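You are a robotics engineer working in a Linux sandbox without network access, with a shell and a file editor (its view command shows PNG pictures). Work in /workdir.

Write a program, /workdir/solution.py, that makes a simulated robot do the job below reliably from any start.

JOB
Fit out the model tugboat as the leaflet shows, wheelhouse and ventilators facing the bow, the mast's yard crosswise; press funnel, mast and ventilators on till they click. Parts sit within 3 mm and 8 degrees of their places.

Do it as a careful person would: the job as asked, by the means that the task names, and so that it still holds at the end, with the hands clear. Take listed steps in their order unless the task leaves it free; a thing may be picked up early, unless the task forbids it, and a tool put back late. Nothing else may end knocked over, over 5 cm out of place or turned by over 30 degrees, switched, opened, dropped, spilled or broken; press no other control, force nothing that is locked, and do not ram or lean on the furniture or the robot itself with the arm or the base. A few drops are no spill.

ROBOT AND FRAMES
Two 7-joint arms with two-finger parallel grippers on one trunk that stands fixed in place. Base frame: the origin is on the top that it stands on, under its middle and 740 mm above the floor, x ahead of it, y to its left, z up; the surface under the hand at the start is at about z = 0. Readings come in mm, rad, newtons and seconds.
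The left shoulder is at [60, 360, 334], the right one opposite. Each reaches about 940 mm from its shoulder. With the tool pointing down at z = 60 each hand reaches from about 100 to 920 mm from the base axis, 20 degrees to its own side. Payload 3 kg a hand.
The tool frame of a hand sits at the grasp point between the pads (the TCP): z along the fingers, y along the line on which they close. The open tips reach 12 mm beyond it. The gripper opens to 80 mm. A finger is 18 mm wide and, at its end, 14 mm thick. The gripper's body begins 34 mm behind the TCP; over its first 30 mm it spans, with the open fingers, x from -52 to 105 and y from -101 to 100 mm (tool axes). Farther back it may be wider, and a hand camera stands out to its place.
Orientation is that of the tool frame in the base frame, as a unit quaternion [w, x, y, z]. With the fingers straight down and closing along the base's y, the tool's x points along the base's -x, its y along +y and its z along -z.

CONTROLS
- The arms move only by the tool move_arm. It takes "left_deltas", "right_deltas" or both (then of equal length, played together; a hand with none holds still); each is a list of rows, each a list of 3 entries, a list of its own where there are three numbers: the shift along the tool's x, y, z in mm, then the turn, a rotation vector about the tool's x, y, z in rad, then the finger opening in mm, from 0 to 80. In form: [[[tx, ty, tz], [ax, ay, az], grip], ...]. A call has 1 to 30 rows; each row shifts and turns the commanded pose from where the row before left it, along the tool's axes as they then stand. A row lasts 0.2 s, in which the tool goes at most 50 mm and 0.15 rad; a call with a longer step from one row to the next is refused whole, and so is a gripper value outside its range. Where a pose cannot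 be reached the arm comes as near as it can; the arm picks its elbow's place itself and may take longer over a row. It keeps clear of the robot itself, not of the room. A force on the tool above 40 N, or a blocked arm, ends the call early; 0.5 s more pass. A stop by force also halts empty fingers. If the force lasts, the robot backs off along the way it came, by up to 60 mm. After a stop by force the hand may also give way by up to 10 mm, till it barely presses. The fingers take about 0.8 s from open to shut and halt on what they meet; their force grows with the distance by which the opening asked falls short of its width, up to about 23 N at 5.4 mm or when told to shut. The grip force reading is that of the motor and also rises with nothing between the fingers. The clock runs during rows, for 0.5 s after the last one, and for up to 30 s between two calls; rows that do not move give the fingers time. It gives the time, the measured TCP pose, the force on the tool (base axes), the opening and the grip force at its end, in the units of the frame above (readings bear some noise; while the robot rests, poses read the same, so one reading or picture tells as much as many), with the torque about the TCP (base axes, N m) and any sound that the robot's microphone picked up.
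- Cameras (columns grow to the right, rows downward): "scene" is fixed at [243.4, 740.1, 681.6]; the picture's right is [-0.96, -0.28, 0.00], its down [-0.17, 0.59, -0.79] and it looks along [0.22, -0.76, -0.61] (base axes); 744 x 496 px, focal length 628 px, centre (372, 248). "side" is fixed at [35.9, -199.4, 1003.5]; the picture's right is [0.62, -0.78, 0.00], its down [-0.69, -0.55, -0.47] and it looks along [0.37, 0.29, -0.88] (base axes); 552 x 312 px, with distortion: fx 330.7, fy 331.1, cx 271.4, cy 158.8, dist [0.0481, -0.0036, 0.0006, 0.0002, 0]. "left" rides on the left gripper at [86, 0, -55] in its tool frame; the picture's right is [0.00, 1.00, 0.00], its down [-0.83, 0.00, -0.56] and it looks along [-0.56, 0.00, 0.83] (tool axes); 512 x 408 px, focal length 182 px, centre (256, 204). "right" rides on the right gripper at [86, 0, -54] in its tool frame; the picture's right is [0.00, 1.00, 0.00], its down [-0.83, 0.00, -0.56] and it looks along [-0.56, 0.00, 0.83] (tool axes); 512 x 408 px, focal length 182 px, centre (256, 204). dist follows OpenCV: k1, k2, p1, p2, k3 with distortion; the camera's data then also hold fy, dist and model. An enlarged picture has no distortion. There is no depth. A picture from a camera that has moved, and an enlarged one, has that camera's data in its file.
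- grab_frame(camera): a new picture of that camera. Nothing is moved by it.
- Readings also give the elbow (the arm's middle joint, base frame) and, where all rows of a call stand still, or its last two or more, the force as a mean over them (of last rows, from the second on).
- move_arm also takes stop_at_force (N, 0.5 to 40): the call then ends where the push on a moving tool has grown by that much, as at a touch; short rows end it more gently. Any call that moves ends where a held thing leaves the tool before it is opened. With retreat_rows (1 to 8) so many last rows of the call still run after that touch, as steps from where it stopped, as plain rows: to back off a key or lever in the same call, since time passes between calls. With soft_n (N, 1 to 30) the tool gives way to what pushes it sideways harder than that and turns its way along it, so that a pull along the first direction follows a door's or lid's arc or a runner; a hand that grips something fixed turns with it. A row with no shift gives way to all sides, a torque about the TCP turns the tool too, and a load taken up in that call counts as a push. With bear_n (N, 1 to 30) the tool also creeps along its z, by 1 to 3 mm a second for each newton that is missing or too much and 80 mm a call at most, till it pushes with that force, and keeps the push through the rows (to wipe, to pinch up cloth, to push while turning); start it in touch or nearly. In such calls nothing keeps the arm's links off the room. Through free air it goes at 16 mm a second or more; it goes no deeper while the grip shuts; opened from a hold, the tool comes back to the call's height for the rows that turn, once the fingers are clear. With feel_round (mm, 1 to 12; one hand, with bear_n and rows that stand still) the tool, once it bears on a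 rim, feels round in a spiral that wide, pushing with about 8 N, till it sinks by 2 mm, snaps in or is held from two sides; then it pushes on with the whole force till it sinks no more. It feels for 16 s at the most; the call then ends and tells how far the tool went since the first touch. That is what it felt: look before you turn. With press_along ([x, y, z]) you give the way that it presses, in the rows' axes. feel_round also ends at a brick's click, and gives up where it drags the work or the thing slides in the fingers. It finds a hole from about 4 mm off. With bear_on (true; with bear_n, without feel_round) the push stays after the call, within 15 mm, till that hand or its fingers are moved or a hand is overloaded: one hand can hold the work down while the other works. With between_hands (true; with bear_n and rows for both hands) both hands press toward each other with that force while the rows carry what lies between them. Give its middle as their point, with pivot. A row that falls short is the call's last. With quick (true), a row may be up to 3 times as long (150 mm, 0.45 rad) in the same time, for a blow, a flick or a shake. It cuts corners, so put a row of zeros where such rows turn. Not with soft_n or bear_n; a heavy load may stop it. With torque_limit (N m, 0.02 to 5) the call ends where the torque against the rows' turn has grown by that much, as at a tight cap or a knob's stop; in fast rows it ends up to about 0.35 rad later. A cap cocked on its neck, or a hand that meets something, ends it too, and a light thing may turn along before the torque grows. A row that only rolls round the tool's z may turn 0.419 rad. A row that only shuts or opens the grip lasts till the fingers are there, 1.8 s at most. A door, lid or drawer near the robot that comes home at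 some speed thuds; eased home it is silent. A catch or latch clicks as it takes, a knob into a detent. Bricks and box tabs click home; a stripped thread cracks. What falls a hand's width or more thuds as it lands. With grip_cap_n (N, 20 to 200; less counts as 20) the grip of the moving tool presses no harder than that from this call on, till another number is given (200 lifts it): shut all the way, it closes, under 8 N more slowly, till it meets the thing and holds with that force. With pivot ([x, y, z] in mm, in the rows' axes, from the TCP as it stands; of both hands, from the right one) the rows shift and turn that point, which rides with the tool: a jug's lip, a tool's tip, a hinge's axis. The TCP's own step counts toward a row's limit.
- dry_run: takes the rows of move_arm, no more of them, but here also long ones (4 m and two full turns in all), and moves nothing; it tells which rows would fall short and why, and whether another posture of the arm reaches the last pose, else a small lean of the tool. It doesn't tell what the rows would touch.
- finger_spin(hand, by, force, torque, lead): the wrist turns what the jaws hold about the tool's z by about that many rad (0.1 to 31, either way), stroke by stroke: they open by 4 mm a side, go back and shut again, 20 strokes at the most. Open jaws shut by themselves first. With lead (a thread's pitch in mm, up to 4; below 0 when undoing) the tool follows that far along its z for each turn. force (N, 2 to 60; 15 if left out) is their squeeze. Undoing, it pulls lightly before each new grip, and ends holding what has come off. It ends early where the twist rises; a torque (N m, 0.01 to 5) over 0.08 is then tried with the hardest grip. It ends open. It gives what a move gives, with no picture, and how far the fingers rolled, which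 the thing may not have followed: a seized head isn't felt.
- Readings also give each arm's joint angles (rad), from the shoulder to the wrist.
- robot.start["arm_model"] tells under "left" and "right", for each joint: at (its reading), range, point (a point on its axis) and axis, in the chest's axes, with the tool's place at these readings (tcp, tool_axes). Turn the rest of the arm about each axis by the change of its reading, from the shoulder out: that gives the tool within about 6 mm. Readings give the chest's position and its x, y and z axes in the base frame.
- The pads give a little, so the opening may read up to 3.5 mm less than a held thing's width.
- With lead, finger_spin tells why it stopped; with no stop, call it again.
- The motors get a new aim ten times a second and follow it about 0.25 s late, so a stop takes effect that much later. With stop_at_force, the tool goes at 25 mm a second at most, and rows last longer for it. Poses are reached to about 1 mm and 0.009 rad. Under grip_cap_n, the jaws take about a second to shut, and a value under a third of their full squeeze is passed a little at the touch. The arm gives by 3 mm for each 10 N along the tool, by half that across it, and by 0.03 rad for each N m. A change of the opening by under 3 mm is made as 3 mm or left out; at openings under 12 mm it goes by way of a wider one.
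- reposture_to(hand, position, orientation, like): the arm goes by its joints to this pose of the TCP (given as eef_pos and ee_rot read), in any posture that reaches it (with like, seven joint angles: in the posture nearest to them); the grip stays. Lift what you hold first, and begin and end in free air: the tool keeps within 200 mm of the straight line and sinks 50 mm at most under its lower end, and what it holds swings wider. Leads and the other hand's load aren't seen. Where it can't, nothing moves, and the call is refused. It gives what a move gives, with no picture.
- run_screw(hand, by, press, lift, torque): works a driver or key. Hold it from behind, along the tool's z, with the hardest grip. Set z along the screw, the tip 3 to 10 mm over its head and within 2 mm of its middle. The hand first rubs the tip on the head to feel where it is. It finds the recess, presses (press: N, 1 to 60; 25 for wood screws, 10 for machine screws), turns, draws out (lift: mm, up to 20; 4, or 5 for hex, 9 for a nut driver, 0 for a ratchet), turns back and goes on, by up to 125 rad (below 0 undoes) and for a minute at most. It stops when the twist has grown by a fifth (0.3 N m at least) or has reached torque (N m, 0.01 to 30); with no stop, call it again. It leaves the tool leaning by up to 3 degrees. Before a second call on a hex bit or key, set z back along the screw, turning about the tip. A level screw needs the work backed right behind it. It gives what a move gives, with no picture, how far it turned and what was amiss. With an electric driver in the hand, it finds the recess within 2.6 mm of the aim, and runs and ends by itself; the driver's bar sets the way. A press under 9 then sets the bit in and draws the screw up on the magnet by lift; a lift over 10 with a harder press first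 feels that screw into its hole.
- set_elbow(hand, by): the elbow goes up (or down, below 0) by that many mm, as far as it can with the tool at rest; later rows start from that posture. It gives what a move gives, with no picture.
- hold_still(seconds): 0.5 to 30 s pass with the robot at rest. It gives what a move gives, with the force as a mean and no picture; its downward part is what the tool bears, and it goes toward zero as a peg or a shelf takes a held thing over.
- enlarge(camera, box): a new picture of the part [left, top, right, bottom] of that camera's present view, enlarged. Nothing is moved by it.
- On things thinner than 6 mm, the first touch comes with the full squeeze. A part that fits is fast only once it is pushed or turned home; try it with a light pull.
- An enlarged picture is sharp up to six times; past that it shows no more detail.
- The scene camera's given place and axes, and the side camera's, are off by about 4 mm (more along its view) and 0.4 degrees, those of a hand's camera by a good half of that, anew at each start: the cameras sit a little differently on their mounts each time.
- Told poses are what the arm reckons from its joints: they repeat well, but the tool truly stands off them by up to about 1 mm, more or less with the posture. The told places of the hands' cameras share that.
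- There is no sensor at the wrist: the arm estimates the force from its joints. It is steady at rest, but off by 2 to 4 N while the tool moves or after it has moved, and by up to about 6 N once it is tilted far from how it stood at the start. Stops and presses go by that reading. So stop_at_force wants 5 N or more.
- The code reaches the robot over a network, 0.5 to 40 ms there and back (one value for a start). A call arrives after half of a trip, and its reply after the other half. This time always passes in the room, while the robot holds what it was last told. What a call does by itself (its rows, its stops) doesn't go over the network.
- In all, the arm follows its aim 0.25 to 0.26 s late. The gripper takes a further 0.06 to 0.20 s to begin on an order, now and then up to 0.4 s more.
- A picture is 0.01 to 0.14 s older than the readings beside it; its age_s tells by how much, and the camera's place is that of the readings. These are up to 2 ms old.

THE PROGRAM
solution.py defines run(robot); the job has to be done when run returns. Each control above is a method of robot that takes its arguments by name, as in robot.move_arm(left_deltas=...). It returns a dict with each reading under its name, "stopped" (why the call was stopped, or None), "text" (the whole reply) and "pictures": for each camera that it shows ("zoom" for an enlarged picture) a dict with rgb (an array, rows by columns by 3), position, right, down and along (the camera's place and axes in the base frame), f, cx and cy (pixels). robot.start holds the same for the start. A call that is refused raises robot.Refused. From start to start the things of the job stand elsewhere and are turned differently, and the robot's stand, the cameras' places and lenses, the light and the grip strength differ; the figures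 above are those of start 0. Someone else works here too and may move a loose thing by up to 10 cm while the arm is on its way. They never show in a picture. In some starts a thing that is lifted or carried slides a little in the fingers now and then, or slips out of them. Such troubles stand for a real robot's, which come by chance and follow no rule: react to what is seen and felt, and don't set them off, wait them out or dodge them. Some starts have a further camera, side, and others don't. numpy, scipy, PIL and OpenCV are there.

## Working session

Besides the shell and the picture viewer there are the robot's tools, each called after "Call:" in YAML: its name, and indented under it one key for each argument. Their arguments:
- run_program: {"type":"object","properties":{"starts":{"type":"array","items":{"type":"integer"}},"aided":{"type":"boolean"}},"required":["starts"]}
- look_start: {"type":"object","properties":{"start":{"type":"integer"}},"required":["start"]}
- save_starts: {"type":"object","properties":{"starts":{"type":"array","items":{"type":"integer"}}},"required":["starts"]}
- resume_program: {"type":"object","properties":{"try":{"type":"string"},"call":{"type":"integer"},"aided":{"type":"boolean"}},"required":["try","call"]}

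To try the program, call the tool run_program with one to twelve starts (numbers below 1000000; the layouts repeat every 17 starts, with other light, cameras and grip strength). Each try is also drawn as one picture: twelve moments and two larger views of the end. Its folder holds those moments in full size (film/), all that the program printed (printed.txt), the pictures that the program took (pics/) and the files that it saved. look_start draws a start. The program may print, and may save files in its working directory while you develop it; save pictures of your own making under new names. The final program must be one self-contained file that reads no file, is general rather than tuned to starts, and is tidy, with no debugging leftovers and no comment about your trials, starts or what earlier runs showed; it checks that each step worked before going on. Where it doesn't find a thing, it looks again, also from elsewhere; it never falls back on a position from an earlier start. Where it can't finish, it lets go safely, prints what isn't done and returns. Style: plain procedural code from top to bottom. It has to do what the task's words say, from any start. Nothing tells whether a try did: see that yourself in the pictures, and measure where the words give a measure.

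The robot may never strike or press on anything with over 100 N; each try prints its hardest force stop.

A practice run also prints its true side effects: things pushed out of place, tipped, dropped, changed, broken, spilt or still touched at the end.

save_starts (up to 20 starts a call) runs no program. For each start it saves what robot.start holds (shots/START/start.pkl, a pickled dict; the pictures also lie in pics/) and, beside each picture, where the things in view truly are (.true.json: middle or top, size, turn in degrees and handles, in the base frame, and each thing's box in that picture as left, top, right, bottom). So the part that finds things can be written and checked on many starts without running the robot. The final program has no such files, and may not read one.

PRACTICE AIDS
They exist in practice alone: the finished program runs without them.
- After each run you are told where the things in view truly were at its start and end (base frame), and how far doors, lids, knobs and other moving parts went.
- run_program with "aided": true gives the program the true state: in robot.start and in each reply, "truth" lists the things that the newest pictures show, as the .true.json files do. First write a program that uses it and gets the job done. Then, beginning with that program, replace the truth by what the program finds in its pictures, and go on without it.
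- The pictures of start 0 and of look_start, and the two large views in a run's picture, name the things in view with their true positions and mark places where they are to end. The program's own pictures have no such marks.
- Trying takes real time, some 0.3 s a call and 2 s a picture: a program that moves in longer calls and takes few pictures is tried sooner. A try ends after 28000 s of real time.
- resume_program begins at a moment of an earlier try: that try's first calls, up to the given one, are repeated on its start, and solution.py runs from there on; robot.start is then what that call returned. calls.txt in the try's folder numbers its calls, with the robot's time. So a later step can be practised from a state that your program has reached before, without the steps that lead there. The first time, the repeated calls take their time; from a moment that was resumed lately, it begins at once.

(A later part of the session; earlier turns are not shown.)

```bash
cd /workdir; cat src/30_fit.py src/40_find.py
```

```text
# ---------------------------------------------------------------- fitting a model to pictures

AROUND = np.array([(x, y, 0) for x in (0, -4, 4) for y in (0, -4, 4)])  # shifts from which a fit is begun


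def project(view, points):
    """Pixel positions and depths of points."""
    local = carry(view["to_camera"], points)
    depth = np.maximum(local[..., 2], 1)
    return local[..., :2] * (view["f"] / depth)[..., None] + view["centre"], depth


def sample(image, spots):
    spots = spots.astype(np.float32)
    flat = spots.reshape(-1, spots.shape[-2], 2)
    values = cv2.remap(image, flat, None, cv2.INTER_LINEAR, borderMode=cv2.BORDER_REPLICATE)
    return values.reshape(spots.shape[:-1] + image.shape[2:])


def in_sight(shape, pose, view, points, others):
    """Whether points of a shape, given in its own frame, show in the picture."""
    world = carry(pose, points)
    spots, depth = project(view, world)
    seen = (depth > 20) & (spots > 3).all(1) & (spots < view["size"] - 4).all(1)
    seen[seen] = ~hidden(shape, carry(inverse(pose), view["eye"]), points[seen], -0.03)
    for body, place in others + view["hands"]:
        back = inverse(place)
        seen[seen] = ~hidden(body, carry(back, view["eye"]), carry(back, world[seen]), 0.6)
    return seen


def facing_edges(shape, eye):
    """The edge points that lie on the outline or on a crease turned to the eye."""
    rays = eye - shape["edge"]
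    a, b = (rays * shape["side_a"]).sum(1) > 0, (rays * shape["side_b"]).sum(1) > 0
    return np.flatnonzero(((a != b) & ~shape["joint"]) | (a & b & shape["crease"]))


def visible_edges(shape, pose, view, others):
    chosen = facing_edges(shape, carry(inverse(pose), view["eye"]))[:700]
    return chosen[in_sight(shape, pose, view, shape["edge"][chosen], others)]


def across_edges(view, points, along):
    """For edge points: pixel position, pixel direction across the edge, and mm per pixel."""
    spots, depth = project(view, points)
    ahead = unit(project(view, points + 0.1 * along)[0] - spots)
    return spots, ahead[..., ::-1] * (1, -1), depth / view["f"]


def find_edges(view, spots, across, reach):
    """Looks across each edge point for the nearest clear edge: its offset in pixels and its clearness."""
    steps = np.arange(-int(reach) - 2, int(reach) + 3)
    line = spots[:, None] + steps[:, None] * across[:, None]
    beside = 1.5 * across[:, None, ::-1] * (1, -1)
    profile = sum(sample(view["image"], line + k * beside) for k in (-1, 0, 1)) / 3
    slope = np.linalg.norm(profile[:, 2:] - profile[:, :-2], axis=2) / (profile.mean((1, 2))[:, None] + 60)
    before, here, after = slope[:, :-2], slope[:, 1:-1], slope[:, 2:]
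    clear = here ** 2 / (here ** 2 + 0.05 ** 2) * (here >= before) * (here > after)
    best = (clear * np.exp(-(steps[2:-2] / reach) ** 2)).argmax(1)
    at = np.arange(len(best)), best
    between = 0.5 * (after[at] - before[at]) / np.maximum(2 * here[at] - before[at] - after[at], 1e-6)
    return steps[2:-2][best] + np.clip(between, -0.5, 0.5), clear[at]


def leeway(mm, degrees, axes=np.eye(4)):
    """How far a pose may be off along and about three axes, as six motions."""
    return np.r_[np.ones(3) * mm, np.ones(3) * np.radians(degrees)][:, None] * np.kron(np.eye(2), axes[:3, :3].T)


def fit(shape, pose, views, others, reaches, freedom, play):
    """Moves a shape till its edges lie on those of the pictures.

    reaches are the search widths in mm, freedom is the leeway of the given pose, and play is how
    far one picture may be off against another. Returns the pose and the share of the visible
    edges that the pictures bear out.
    """
    free, count = len(freedom), len(views)
    prior = np.diag(np.r_[np.ones(free), np.full(2 * count, play ** -2.0)])
    moved, share = np.zeros(free + 2 * count), 0.0
    for reach in reaches:
        chosen = [visible_edges(shape, pose, view, list(others)) for view in views]
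        for _ in range(3):
            middle, rows = carry(pose, shape["middle"]), []
            for k, (view, pick) in enumerate(zip(views, chosen)):
                if len(pick) < 8:
                    continue
                points = carry(pose, shape["edge"][pick])
                spots, across, scale = across_edges(view, points, shape["along"][pick] @ pose[:3, :3].T)
                own = slice(free + 2 * k, free + 2 * k + 2)
                offset, clear = find_edges(view, spots + moved[own] / scale[:, None], across,
                                           max(2.5, reach / scale.mean()))
                slant = -(across * (spots - view["centre"])).sum(1) / view["f"]
                push = np.c_[across, slant] @ view["to_camera"][:3, :3]
                slopes = np.zeros((len(pick), len(moved)))
                slopes[:, :free] = np.c_[push, np.cross(points - middle, push)] @ freedom.T
                slopes[:, own] = across
                rows.append(np.c_[slopes, offset * scale, clear, shape["length"][pick], scale])
            if not rows:
                return pose, 0.0
            rows = np.concatenate(rows)
            slopes, (error, clear, length, scale) = rows[:, :-4], rows[:, -4:].T
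            spread, step = np.maximum(reach / 4, 0.7 * scale), np.zeros(len(moved))
            for _ in range(4):
                weight = clear * length / 3 / (spread ** 2 + (error - slopes @ step) ** 2)
                step = np.linalg.solve(slopes.T * weight @ slopes + prior, slopes.T @ (weight * error) - prior @ moved)
            moved += step
            pose = nudged(pose, step[:free] @ freedom, middle)
            near = np.exp(-((error - slopes @ step) / np.maximum(0.45, 1.2 * scale)) ** 2)
            share = (near * clear) @ length / length.sum()
    return pose, share


def refit(shape, pose, views, others, freedom, shifts):
    """The best of the fits that begin at a pose shifted by each of the shifts."""
    rough = [fit(shape, shift(*offset) @ pose, views, others, (4, 3, 2), freedom, 0.2) for offset in shifts]
    return fit(shape, max(rough, key=lambda result: result[1])[0], views, others, (1.5, 1, 0.6), freedom, 0.2)


# ---------------------------------------------------------------- finding parts in pictures

def bulk(kind):
    """The point of a part round which most of it lies."""
    return np.median(SHAPES[kind]["skin"], 0) * (1, 1, 0.75)


def resting(kind, down):
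    """The pose in which a part lies on the plane z = 0, its bulk over the origin, with that side down."""
    shape = SHAPES[kind]
    faces = ConvexHull(shape["corners"] - shape["middle"]).equations
    face = faces[(faces[:, :3] @ unit(down) / -faces[:, 3]).argmax()]
    pose = shift(0, 0, -face[3]) @ swing(face[:3], -Z) @ shift(*-shape["middle"])
    return shift(*-carry(pose, bulk(kind))[:2], 0) @ pose


ALL_SIDES = (-Z, X, -X, Y, -Y, Z)
RESTS = {kind: [resting(kind, down) for down in downs] for kind, downs in dict(
    deckhouse=ALL_SIDES, wheelhouse=ALL_SIDES, winch=(-Z, X, Y, Z), lifeboat=(-Z, X, -X, Z), funnel=(-Z, X, Z),
    vent=(X, -X, Y, -Y, Y - X, -Y - X, -Z), mast=(X,)).items()}
LIES = dict(RESTS, mast=[RESTS["mast"][0] @ turn(Y, slope) for slope in (0, -4.5, -9, 4.5)])  # a mast may bridge the board's edge

# The paints that give a part away and the size of their patches, for the plainest parts first.
SIGNS = dict(deckhouse=dict(slate=18, white=14), funnel=dict(yellow=9), wheelhouse=dict(brass=2, brown=8, white=12),
             lifeboat=dict(cream=8, orange=5), winch=dict(rope=6, green=8), mast=dict(brown=5), vent=dict(white=6, red=4))


def pixels(view):
    height, width = view["image"].shape[:2]
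    return np.mgrid[:height, :width][::-1].reshape(2, -1).T


def on_level(view, spots, z):
    """The points at height z that pixels show."""
    rays = np.c_[(np.reshape(spots, (-1, 2)) - view["centre"]) / view["f"], np.ones(np.size(spots) // 2)]
    rays = rays @ view["to_camera"][:3, :3]
    return view["eye"] + rays * ((z - view["eye"][2]) / np.minimum(rays[:, 2], -0.01))[:, None]


def tints(image):
    logs = np.log(image + 4)
    return np.stack([logs[..., 0] - logs[..., 1], logs[..., 2] - logs[..., 1], logs.mean(-1)], -1)


def likeness(tint, paint, shade=0.6):
    """From 0 to 1, how well tints agree with a paint's, allowing for so much shade."""
    off = tint - np.float32(paint)
    spread = 0.01 + 0.042 * shade + 0.2 * np.linalg.norm(np.float32(paint)[..., :2] - np.float32(TINTS["white"][:2]), axis=-1)
    spread = spread + 0.06 * shade * np.clip(-off[..., 2] - 0.2, 0, 2)
    misfit = (off[..., 0] ** 2 + off[..., 1] ** 2) / spread ** 2 + (off[..., 2] / np.where(off[..., 2] > 0, 0.3, shade)) ** 2
    return (1 / (1 + misfit / 3) ** 2).astype(np.float32)


def edge_maps(view, slack):
    """For eight directions, how clear an edge lies within slack pixels."""
    level = view["image"].mean(2) + 60
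    gx, gy = (cv2.Sobel(view["image"], cv2.CV_32F, k, 1 - k) / 4 / level[..., None] for k in (1, 0))
    whole = (gx ** 2 + gy ** 2).sum(2) + 1e-6
    maps = []
    for angle in np.arange(8) * np.pi / 8:
        part = ((gx * np.float32(np.cos(angle)) + gy * np.float32(np.sin(angle))) ** 2).sum(2)
        clear = part / (part + 0.05 ** 2) * (part / whole) ** 3
        maps.append(cv2.GaussianBlur(cv2.dilate(clear, np.ones((slack, slack))), (0, 0), slack / 2))
    return np.array(maps)


def look_up(maps, layers, spots, slides):
    """The mean of the maps' values at the spots, for each slide of all spots together."""
    height, width = maps.shape[1:]
    columns = np.clip(spots[:, :1].round().astype(int) + slides[:, 0], 0, width - 1)
    rows = np.clip(spots[:, 1:].round().astype(int) + slides[:, 1], 0, height - 1)
    return maps.ravel()[(layers[:, None] * height + rows) * width + columns].mean(0)


def facing_skin(shape, pose, view, count):
    rays = unit(carry(inverse(pose), view["eye"]) - shape["skin"][:5 * count])
    chosen = np.flatnonzero((rays * shape["normal"][:5 * count]).sum(1) > np.linspace(0.2, 0.9, 5 * count))
    return chosen[in_sight(shape, pose, view, shape["skin"][chosen], [])]


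def guesses(kind, view, place, spread):
    """Tries every resting pose and heading of a part near a place; returns (score, pose) pairs, best first."""
    shape, found = SHAPES[kind], []
    centre, depth = project(view, place + (0, 0, 12))
    pixel = depth / view["f"]
    edges = edge_maps(view, max(2, round(2.5 / pixel)))
    paints = np.array([likeness(view["tint"], tint) for tint in TINTS.values()])
    steps = np.unique((np.arange(-spread, spread + 1, 1.8) / pixel).round().astype(int))
    slides = np.stack(np.meshgrid(steps, steps), -1).reshape(-1, 2)
    for rest in LIES[kind]:
        for heading in np.linspace(0, 360, 4 * round(shape["radius"] / 2.8), endpoint=False):
            pose = shift(*place) @ turn(Z, heading) @ rest
            pick = facing_edges(shape, carry(inverse(pose), view["eye"]))[:110]
            pick = pick[in_sight(shape, pose, view, shape["edge"][pick], [])]
            skin = facing_skin(shape, pose, view, 60)
            if len(pick) < 25 or len(skin) < 10:
                continue
            spots, across, _ = across_edges(view, carry(pose, shape["edge"][pick]), shape["along"][pick] @ pose[:3, :3].T)
            score = look_up(edges, (np.arctan2(across[:, 1], across[:, 0]) * 8 / np.pi).round().astype(int) % 8, spots, slides)
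            score += 0.7 * look_up(paints, shape["paint"][skin], project(view, carry(pose, shape["skin"][skin]))[0], slides)
            moved = on_level(view, centre + slides[score.argmax()], place[2] + 12)[0] - place - (0, 0, 12)
            found.append((score.max(), shift(*moved) @ pose))
    return sorted(found, key=lambda guess: -guess[0])


def agreement(kind, pose, views, others=()):
    """From 0 to 1, how well the colours in the pictures agree with a part in that pose; each paint counts alike."""
    shape, marks, counts = SHAPES[kind], np.zeros(len(PAINTS)), np.zeros(len(PAINTS))
    for view in views:
        skin = facing_skin(shape, pose, view, 120)
        skin = skin[in_sight(shape, pose, view, shape["skin"][skin], list(others))]
        if len(skin):
            seen, paint = sample(view["tint"], project(view, carry(pose, shape["skin"][skin]))[0]), shape["paint"][skin]
            np.add.at(marks, paint, likeness(seen, np.array(list(TINTS.values()))[paint], 1.3))
            np.add.at(counts, paint, 1)
    weights = counts / (counts + 12)
    return (marks / np.maximum(counts, 1)) @ weights / (weights.sum() + 1e-6)


def room_round(view, point):
    """How far a point lies inside a picture, in mm."""
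    spot, depth = project(view, point)
    return min(*spot, *(view["size"] - spot)) * depth / view["f"]


def hover_height(kind, pose, bodies):
    """How far a part is from touching anything; below 0 if it cuts into something."""
    dots = carry(pose, SHAPES[kind]["dots"])
    near = [(body, place) for body, place in bodies
            if np.linalg.norm(carry(place, body["middle"]) - dots[0]) < body["radius"] + 2 * SHAPES[kind]["radius"]]
    return min(distances(body, carry(inverse(place), dots)).min() for body, place in near)


def match(kind, pose, views, others):
    """Fits a resting part to the views, the best view first; returns a score from 0 to 1 and the pose."""
    shape, bodies, ray = SHAPES[kind], [(GROUND, PLACES["board"])] + others, unit(views[0]["eye"] - pose[:3, 3])
    for reaches in ((4, 3, 2), (2, 1.5, 1)):
        pose = shift(*-np.clip(hover_height(kind, pose, bodies), -9, 9) * ray / ray[2]) @ pose
        pose, share = fit(shape, pose, views, others, reaches, leeway(3, 12), 0.7)
    height = hover_height(kind, pose, bodies)
    seen = min(1, shape["length"][visible_edges(shape, pose, views[0], others)].sum() / (4 * shape["radius"]))
    score = share * seen * agreement(kind, pose, views, others) ** 0.35 / (1 + (height / 12) ** 2)
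    return score, shift(0, 0, -np.clip(height, -2, 2)) @ pose


def possible(kind, pose, others):
    """Whether a part can be in a pose: not inside the furniture, and not where its twin is."""
    middle = carry(pose, bulk(kind))
    twins = [carry(place, bulk(kind)) for body, place in others if body is SHAPES[kind]]
    return distances(room(), middle[None]).min() > -3 and all(np.linalg.norm((twin - middle)[:2]) > 12 for twin in twins)


def best_of(matches):
    return max(matches, key=lambda scored: scored[0], default=(0, None))


def recognise(kind, views, place, spread, others, hints=()):
    """The best match of a part that rests near a place, as (score from 0 to 1, pose)."""
    shape, starts = SHAPES[kind], list(hints)
    views = sorted((view for view in views if room_round(view, place) > 0),
                   key=lambda view: -view["f"] / project(view, place)[1] * min(1, room_round(view, place) / shape["radius"]))
    for _, start in guesses(kind, views[0], place, spread) if views else ():
        if len(starts) < 5 + len(hints) and all(gap_between(kind, start, pose) > 0.25 * shape["radius"] for pose in starts):
            starts.append(start)
    return best_of(match(kind, start, views, others) for start in starts if views)


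def polish(kind, pose, views, others):
    """Tries a part also tipped to all sides and turned about, as it may look much the same that way."""
    best, radius = match(kind, pose, views, others), SHAPES[kind]["radius"]
    for attempt in range(4):
        pose = best[1]
        top = carry(pose, SHAPES[kind]["middle"]) + (0, 0, 10)
        rivals = [nudged(pose, min(0.2, 8 / radius) * np.r_[0, 0, 0, np.cos(a), np.sin(a), 0], top) for a in np.arange(6) * np.pi / 3]
        rivals += [pose @ turn(Z, angle) for angle in (180, 15, -15, 45, -45)]
        if attempt:
            rivals = [shift(*np.random.normal(size=2) * 3, 0) @ rival @ turn(Z, np.random.normal() * 10) for rival in rivals]
        best = best_of([best] + [match(kind, rival, views, others) for rival in rivals])
        if best[0] > 0.5 and gap_between(kind, pose, best[1]) < 1:
            break
    return best


def gap_between(kind, a, b):
    """How far the skin of a part in one pose is from itself in another, at the most."""
    points = SHAPES[kind]["skin"][:60]
    return np.linalg.norm(carry(a, points) - carry(b, points), axis=1).max()


def floor_under(point):
    """The spot on the deckhouse, the deck, the board or the table that lies under a point."""
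    surfaces = [("deckhouse", (65, 26), 26)] * ("deckhouse" in FITTED) + [("hull", (161, 48), 0), ("board", BOARD_HALF, BOARD_HEIGHT)]
    for name, half, top in surfaces:
        local = carry(inverse(PLACES[name]), point)
        if (np.abs(local[:2]) < half).all() and local[2] > top - 5:
            return carry(PLACES[name], (*local[:2], top))
    return point * (1, 1, 0)


def chart(view):
    """Marks in a view the free ground, the part of it that is table, and what has neither's colour."""
    size = view["image"].shape[:2]
    ground = on_level(view, pixels(view), BOARD_HEIGHT)
    outside = (np.abs(carry(inverse(PLACES["board"]), ground)[:, :2]) - BOARD_HALF).max(1).reshape(size)
    off_board, off_table = (np.linalg.norm(view["tint"][..., :2] - TINTS[paint][:2], axis=2) for paint in ("board", "white"))
    colour = np.minimum(np.where(outside < 4, off_board, 9), np.where(outside > -4, off_table, 9))
    view["free"] = (distances(room(), ground + (0, 0, 20)).min(1) > 5).reshape(size)
    view["table"] = outside > 4
    view["odd"] = np.clip(colour / 0.1 - 0.3, 0, 1).astype(np.float32)


def peaks(view, hint, size):
    pixel = (view["eye"][2] - 20) / view["f"]
    hint = cv2.GaussianBlur(hint.astype(np.float32), (0, 0), size / pixel)
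    for _ in range(4):
        _, strength, _, spot = cv2.minMaxLoc(hint)
        cv2.circle(hint, spot, int(25 / pixel), 0, -1)
        yield strength, on_level(view, spot, 20)[0]


def leads(kind, views, others):
    """Places where the pictures hint at a part, the likeliest first."""
    found, places = [], []
    for view in views:
        if "odd" not in view:
            chart(view)
        free = view["free"].astype(np.uint8)
        for body, pose in others:
            cv2.fillConvexPoly(free, cv2.convexHull(project(view, carry(pose, body["corners"]))[0].astype(np.int32)), 0)
        free = cv2.erode(free, np.ones((7, 7)))
        for paint, size in SIGNS[kind].items():
            found += peaks(view, free * view["odd"] * likeness(view["tint"], TINTS[paint]), size)
        if "white" in SIGNS[kind]:  # on the table a white part shows only by edges that run all ways
            edges = [cv2.GaussianBlur(edge * free * view["table"], (0, 0), 9 * view["f"] / view["eye"][2])
                     for edge in edge_maps(view, 1)]
            found += peaks(view, 0.35 * np.tanh(23 * np.sort(edges, 0)[:5].mean(0)), 1)
    for strength, place in sorted(found, key=lambda lead: -lead[0]):
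        if strength > 0.04 and all(np.linalg.norm(place - other) > 15 for other in places):
            places.append(place)
    return [floor_under(place) for place in places]


def search(kind, views, others):
    """Yields poses in which the pictures may show a loose part: clear ones at once, then the rest, best first."""
    found, offered = [], []
    aboard = carry(PLACES["hull"], [(x, y, 40) for x in range(-135, 136, 30) for y in (-30, 0, 30)])
    for place in leads(kind, views, others)[:12] + [floor_under(point) for point in aboard]:
        score, pose = recognise(kind, views, place, 8 + 0.35 * SHAPES[kind]["radius"], others)
        if score > 0.25 and possible(kind, pose, others):
            found.append((score, pose))
            if score > 0.5 and is_new(kind, pose, offered):
                yield pose
    yield from (pose for _, pose in sorted(found, key=lambda scored: -scored[0]) if is_new(kind, pose, offered))


def is_new(kind, pose, known):
    """Whether a pose lies apart from the known ones; it is known from then on."""
    known.append(carry(pose, bulk(kind)))
    return all(np.linalg.norm(known[-1] - other) > 10 for other in known[:-1])
```

```bash
cd /workdir; cat src/50_arms.py src/55_move.py
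```

```text
# ---------------------------------------------------------------- the arms

HANDS = ("left", "right")
ARMS = {}  # the joints and the camera of each arm
NOW = {}  # the latest readings
DOWN = turn(Y, 180)
LINK_RADIUS = 62
PARKING, PARKING_RISE = np.array([305, 410, 530]), 150
CAMERA = np.array([86, 0, -55])  # about where a camera sits in the tool frame


def learn_joints(hand):
    chest, told = frame(np.transpose(NOW["chest axes"]), NOW["chest position"]), NOW["arm_model"][hand]
    low, high = np.transpose(told["range"])
    return dict(at=np.array(told["at"]), low=low, high=high, point=carry(chest, told["point"]),
                axis=unit(told["axis"]) @ chest[:3, :3].T, tool=chest @ frame(np.transpose(told["tool_axes"]), told["tcp"]),
                failed=[])


def tool_pose(hand):
    return frame(Rotation.from_quat(np.roll(NOW[hand + "_ee_rot"], -1)).as_matrix(), NOW[hand + "_eef_pos"])


def posture_of(hand):
    return np.array(NOW[hand + "_joint angles"], float)


def forward(hand, postures):
    """Tool poses, joint places and joint axes for rows of joint angles."""
    arm, places, axes = ARMS[hand], [], []
    moved = np.tile(np.eye(4), (len(postures), 1, 1))
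    for point, axis, angle in zip(arm["point"], arm["axis"], (postures - arm["at"]).T):
        places.append(moved[:, :3, :3] @ point + moved[:, :3, 3])
        axes.append(moved[:, :3, :3] @ axis)
        moved[:, :3, :3] = moved[:, :3, :3] @ Rotation.from_rotvec(np.outer(angle, axis)).as_matrix()
        moved[:, :3, 3] = places[-1] - moved[:, :3, :3] @ point
    return moved @ arm["tool"], np.stack(places, 1), np.stack(axes, 1)


def solve(hand, goals, seeds, rounds=36):
    """Joint angles near the seeds that put the tool on the goals, and whether they do."""
    arm, postures = ARMS[hand], np.array(seeds, float)
    for left in range(rounds, 0, -1):
        tools, places, axes = forward(hand, postures)
        error = np.c_[(goals[:, :3, 3] - tools[:, :3, 3]) / 300, rotvec(goals[:, :3, :3] @ tools[:, :3, :3].transpose(0, 2, 1))]
        slopes = np.concatenate([np.cross(axes, tools[:, None, :3, 3] - places) / 300, axes], 2)
        drift = 0.3 * (np.clip(postures, arm["low"] + 0.5, arm["high"] - 0.5) - postures)
        drift[:, 2] += 0.3 * (seeds[:, 2] - postures[:, 2])
        drift *= left > 8
        square = slopes.transpose(0, 2, 1) @ slopes + 1e-3 * np.eye(6)
        step = drift + (slopes @ np.linalg.solve(square, (error - (drift[:, None] @ slopes)[:, 0])[..., None]))[..., 0]
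        postures = np.clip(postures + step / np.maximum(1, np.abs(step).max(1, keepdims=True) / 0.4), arm["low"], arm["high"])
    return postures, np.linalg.norm(error, axis=1) < 3e-3


def link_balls(hand, postures):
    """The middles of balls that cover an arm from its elbow to its wrist."""
    tools, places, axes = forward(hand, postures)
    balls = [places[:, joint] + 60 * s * axes[:, joint] for joint in (3, 5) for s in SIDES]
    balls += [places[:, 3] + part * (places[:, 5] - places[:, 3]) for part in np.linspace(0, 1, 6)]
    return np.stack(balls + [tools[:, :3, 3] - back * tools[:, :3, 2] for back in (170, 230)], 1)


def arm_clearance(hand, postures, surroundings):
    """How far the links stay off the room and the things in it."""
    balls = link_balls(hand, postures)
    walls, dots = surroundings
    gaps = np.minimum(distances(walls, balls.reshape(-1, 3)).min(1), cKDTree(dots[::5]).query(balls.reshape(-1, 3))[0])
    return gaps.reshape(balls.shape[:2]).min(1) - LINK_RADIUS


def parking(hand):
    return shift(*PARKING * (1, 1 if hand == "left" else -1, 1)) @ DOWN


def near_other_hand(hand, postures):
    """Whether the links come near to where the other hand waits."""
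    offsets = link_balls(hand, postures) - parking(HANDS[hand == "left"])[:3, 3]
    return np.linalg.norm(np.minimum(offsets, (np.inf, np.inf, 0)), axis=2).min(1) < 190


def strain(hand, postures):
    """How awkward postures are: near a joint's end, stretched out, or with a straight wrist or a low elbow."""
    arm = ARMS[hand]
    spare = np.minimum(postures - arm["low"], arm["high"] - postures)
    spare[:, 3] = np.minimum(spare[:, 3] + 0.05, postures[:, 3] - 0.55)
    spare[:, 5] = np.minimum(spare[:, 5], postures[:, 5] - 0.1)
    cost = 12 * (np.clip(0.45 - spare, 0, 1) ** 2).sum(1) + 0.5 * postures[:, 2] ** 2 + 0.08 * postures[:, 4] ** 2
    return np.where(spare.min(1) > 0.03, cost + 40 * np.clip(0.13 - spare.min(1), 0, 1), np.inf)


def postures_for(hand, ways, surroundings):
    """For ways of a few near tool poses each, the best posture at each way's last pose, and its cost."""
    ways = np.asarray(ways)
    seeds = np.array([(-0.8 * elbow, 0.3, elbow, 2.0, wrist, 1.2, roll) for elbow, wrist in
                      ((0, 0), (0, 1.4), (0, -1.4), (0.7, -1), (-0.7, 1), (0.7, 1), (-0.7, -1)) for roll in (-2.6, -0.8, 1.0)])
    postures = np.tile(seeds, (len(ways), 1))
    goals = np.repeat(ways, len(seeds), 0)
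    outward = goals[:, 0, :2, 3] - 190 * goals[:, 0, :2, 2] - ARMS[hand]["point"][0, :2]
    postures[:, 0] += np.arctan2(outward[:, 1], outward[:, 0]) * ARMS[hand]["axis"][0, 2]
    costs = np.zeros(len(goals))
    for k in range(ways.shape[1]):
        alive = np.isfinite(costs)
        if alive.any():
            postures[alive], reached = solve(hand, goals[alive, k], postures[alive], 14 if k else 36)
            gaps = arm_clearance(hand, postures[alive], surroundings)
            cost = strain(hand, postures[alive]) + 0.25 * np.clip(26 - gaps, 0, None)
            free = reached & (gaps > 10) & ~near_other_hand(hand, postures[alive])
            costs[alive] = np.maximum(costs[alive], np.where(free, cost, np.inf))
    costs += 0.04 * np.abs(postures - posture_of(hand)).max(1)
    for failed in ARMS[hand]["failed"]:
        costs += 3 * (np.abs(postures - failed).max(1) < 0.4)
    best = costs.reshape(len(ways), -1).argmin(1) + len(seeds) * np.arange(len(ways))
    return postures[best], costs[best]


# ---------------------------------------------------------------- moving

LOAD = {}  # the pose of a held part in the tool frame, by the part's name
TOUCH, BUMP = 8, 15  # the forces in N that end a feeling move and an ordinary one


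class Setback(Exception):
    """A step did not work."""


def act(call, **arguments):
    """Makes a call to the robot, keeps the readings and returns why it stopped early, if it did."""
    NOW.update(call(**arguments))
    calllog(arguments)  #DEV
    if LOAD and not any(holding(hand) for hand in HANDS):
        del PLACES[LOAD.popitem()[0]]
        raise Setback("it has left the fingers")
    return NOW["stopped"]


def holding(hand):
    return ARMS[hand]["grip"] == 0 and NOW[hand + "_finger_gap"] > 1.5


def glide(robot, hand, goal, step=25, **options):
    """Moves the tool straight to a pose, by that many mm a row at most."""
    here = tool_pose(hand)
    way, spin = (inverse(here) @ goal)[:3, 3], rotvec(here[:3, :3].T @ goal[:3, :3])
    count = int(min(max(np.linalg.norm(way) / step, np.linalg.norm(spin) / 0.08), 29)) + 1
    rows = [[Rotation.from_rotvec(-spin * k / count).apply(way / count).tolist(), (spin / count).tolist(), ARMS[hand]["grip"]]
            for k in range(count)]
    return act(robot.move_arm, **{hand + "_deltas": rows}, **options)


def draw_back(robot, hand, length):
    glide(robot, hand, tool_pose(hand) @ shift(0, 0, -length), 5, stop_at_force=BUMP)


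def set_grip(robot, hand, opening):
    ARMS[hand]["grip"] = float(opening)
    act(robot.move_arm, **{hand + "_deltas": [[[0, 0, 0], [0, 0, 0], float(opening)]] * 3})


def tool_clearance(hand, tool, surroundings, enough):
    """How far a hand and its load stay off their surroundings."""
    gap = clearance(hand_body(round(NOW[hand + "_finger_gap"])), tool, surroundings, enough)
    for name, held in LOAD.items():
        gap = clearance(SHAPES[kind_of(name)], tool @ held, surroundings, gap) if holding(hand) else gap
    return gap


def scene_for_travel(hand):
    """The scene with the other arm in it, and with a layer over the table for parts that may have been moved."""
    other = HANDS[hand == "left"]
    balls = link_balls(other, posture_of(other)[None])[0]
    pieces = [box("", *(ball[:, None] + (-LINK_RADIUS - 25, LINK_RADIUS + 25))) for ball in balls]
    pieces += [("", carry(tool_pose(other), hand_body(80)["corners"])), box("", (-900, 1200), (-1200, 1200), (0, 55))]
    return room(pieces), scene(*LOAD)[1]


def lifted(hand, posture, surroundings):
    """The posture raised straight up till the hand is well clear of everything, or as far as it goes."""
    tools = np.array([shift(0, 0, rise) for rise in range(0, 200, 15)]) @ forward(hand, posture[None])[0]
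    postures, reached = solve(hand, tools, np.tile(posture, (len(tools), 1)), 14)
    options = [(tool_clearance(hand, tool, surroundings, 35), raised) for tool, raised in zip(tools[reached], postures[reached])]
    return max(options, key=lambda option: option[0], default=(0, posture))


def leg_is_clear(hand, end, via, surroundings, margin):
    """Whether the arm swings freely between a posture with so much room round it and one in the open."""
    postures = np.linspace(end, via, int(np.abs(via - end).max() / 0.04) + 3)
    tools = forward(hand, postures)[0]
    margins = np.minimum(25, margin - 4 + 0.2 * np.linalg.norm(tools[:, :3, 3] - tools[0, :3, 3], axis=1))
    gaps = arm_clearance(hand, postures, surroundings)
    return gaps.min() > min(gaps[0] - 2, 12) and all(
        tool_clearance(hand, tools[k], surroundings, margins[k]) >= margins[k] for k in np.random.permutation(len(tools)))


def route(hand, start, end, surroundings, margins):
    """Postures between which the arm can swing straight from start to end; none if there is no free way."""
    middle, arm = (start + end) / 2, ARMS[hand]
    raised = [middle - rise * np.array((0, 1, 0, 0.2, 0, -1.2, 0)) for rise in (0, 0.1, -0.1, 0.25, 0.45)]
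    others = raised[1] + np.random.normal(size=(600, 7)) * np.outer(np.linspace(0.05, 0.6, 600), (1, 1, 1, 1, 2, 1, 2))
    for via in np.clip(np.r_[raised, others], arm["low"] + 0.1, arm["high"] - 0.1):
        if all(leg_is_clear(hand, posture, via, surroundings, margin) for posture, margin in zip((start, end), margins)):
            return [start, end] if (via == middle).all() else [start, via, end]
    return []


def reposture(robot, hand, posture):
    """Swings an arm a short way by its joints; False if it does not get there."""
    tools = forward(hand, np.linspace(posture_of(hand), posture, 5)[1:])[0]
    try:
        return not act(robot.reposture_to, hand=hand, position=tools[-1, :3, 3].tolist(), like=posture.tolist(),
                       orientation=np.roll(Rotation.from_matrix(tools[-1, :3, :3]).as_quat(), 1).tolist())
    except robot.Refused:  # straight moves may come nearer to the robot itself
        note("! refused", hand, tools[-1], posture, "from", posture_of(hand))  #DEV
        return not any(glide(robot, hand, tool, 15) for tool in tools) and np.abs(posture_of(hand) - posture).max() < 0.5


def swing_to(robot, hand, posture):
    """Takes an arm to a posture: straight up, across through free air, and straight down. True if it gets there."""
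    surroundings = scene_for_travel(hand)
    (first, start), (last, end) = lifted(hand, posture_of(hand), surroundings), lifted(hand, posture, surroundings)
    stops = route(hand, start, end, surroundings, (first, last)) if last > 5 else []
    steps = [step for a, b in zip(stops, stops[1:])
             for step in np.linspace(a, b, int((np.abs(b - a) / (0.7, 0.5, 0.7, 0.7, 1.2, 0.9, 2)).max()) + 2)[1:]]
    here, raised, goal = forward(hand, np.array([posture_of(hand), start, posture]))[0]
    rise = (raised - here)[2, 3]
    if (not stops or (rise > 5 and glide(robot, hand, shift(0, 0, rise) @ tool_pose(hand)))
            or not all(reposture(robot, hand, step) for step in steps)
            or glide(robot, hand, goal, 10, stop_at_force=BUMP) or np.linalg.norm((tool_pose(hand) - goal)[:3, 3]) > 12):
        note("! no way", hand, len(stops), first, last, goal, posture)  #DEV
        ARMS[hand]["failed"].append(posture)
        return False
    return True


def parked(hand):
    return tool_pose(hand)[2, 3] > PARKING[2] - 30 and tool_pose(hand)[0, 3] < PARKING[0] + 30


def park(robot, hand):
    """Draws a hand back in front of its own shoulder, and raises it there, where no shelf is overhead."""
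    top = parking(hand)
    for _ in range(3):
        if not parked(hand) and swing_to(robot, hand, postures_for(hand, [[top, shift(0, 0, -PARKING_RISE) @ top]], scene(*LOAD))[0][0]):
            glide(robot, hand, top, 45)


def travel(robot, hand, posture):
    park(robot, HANDS[hand == "left"])
    if parked(hand):
        glide(robot, hand, shift(0, 0, -PARKING_RISE) @ tool_pose(hand), 45)
    return swing_to(robot, hand, posture)


def travel_to_best(robot, ways, costs, hands=HANDS):
    """Takes a hand to the end of the way that suits an arm best; returns the hand and the way."""
    for _ in range(4 if len(ways) else 0):
        surroundings, options = scene(*LOAD), []
        for hand in hands:
            postures, strains = postures_for(hand, ways, surroundings)
            options += zip(strains + costs, [hand] * len(ways), postures, ways)
        cost, hand, posture, way = min(options, key=lambda option: option[0])
        if np.isfinite(cost) and travel(robot, hand, posture):
            return hand, way
    raise Setback("no arm gets there")
```

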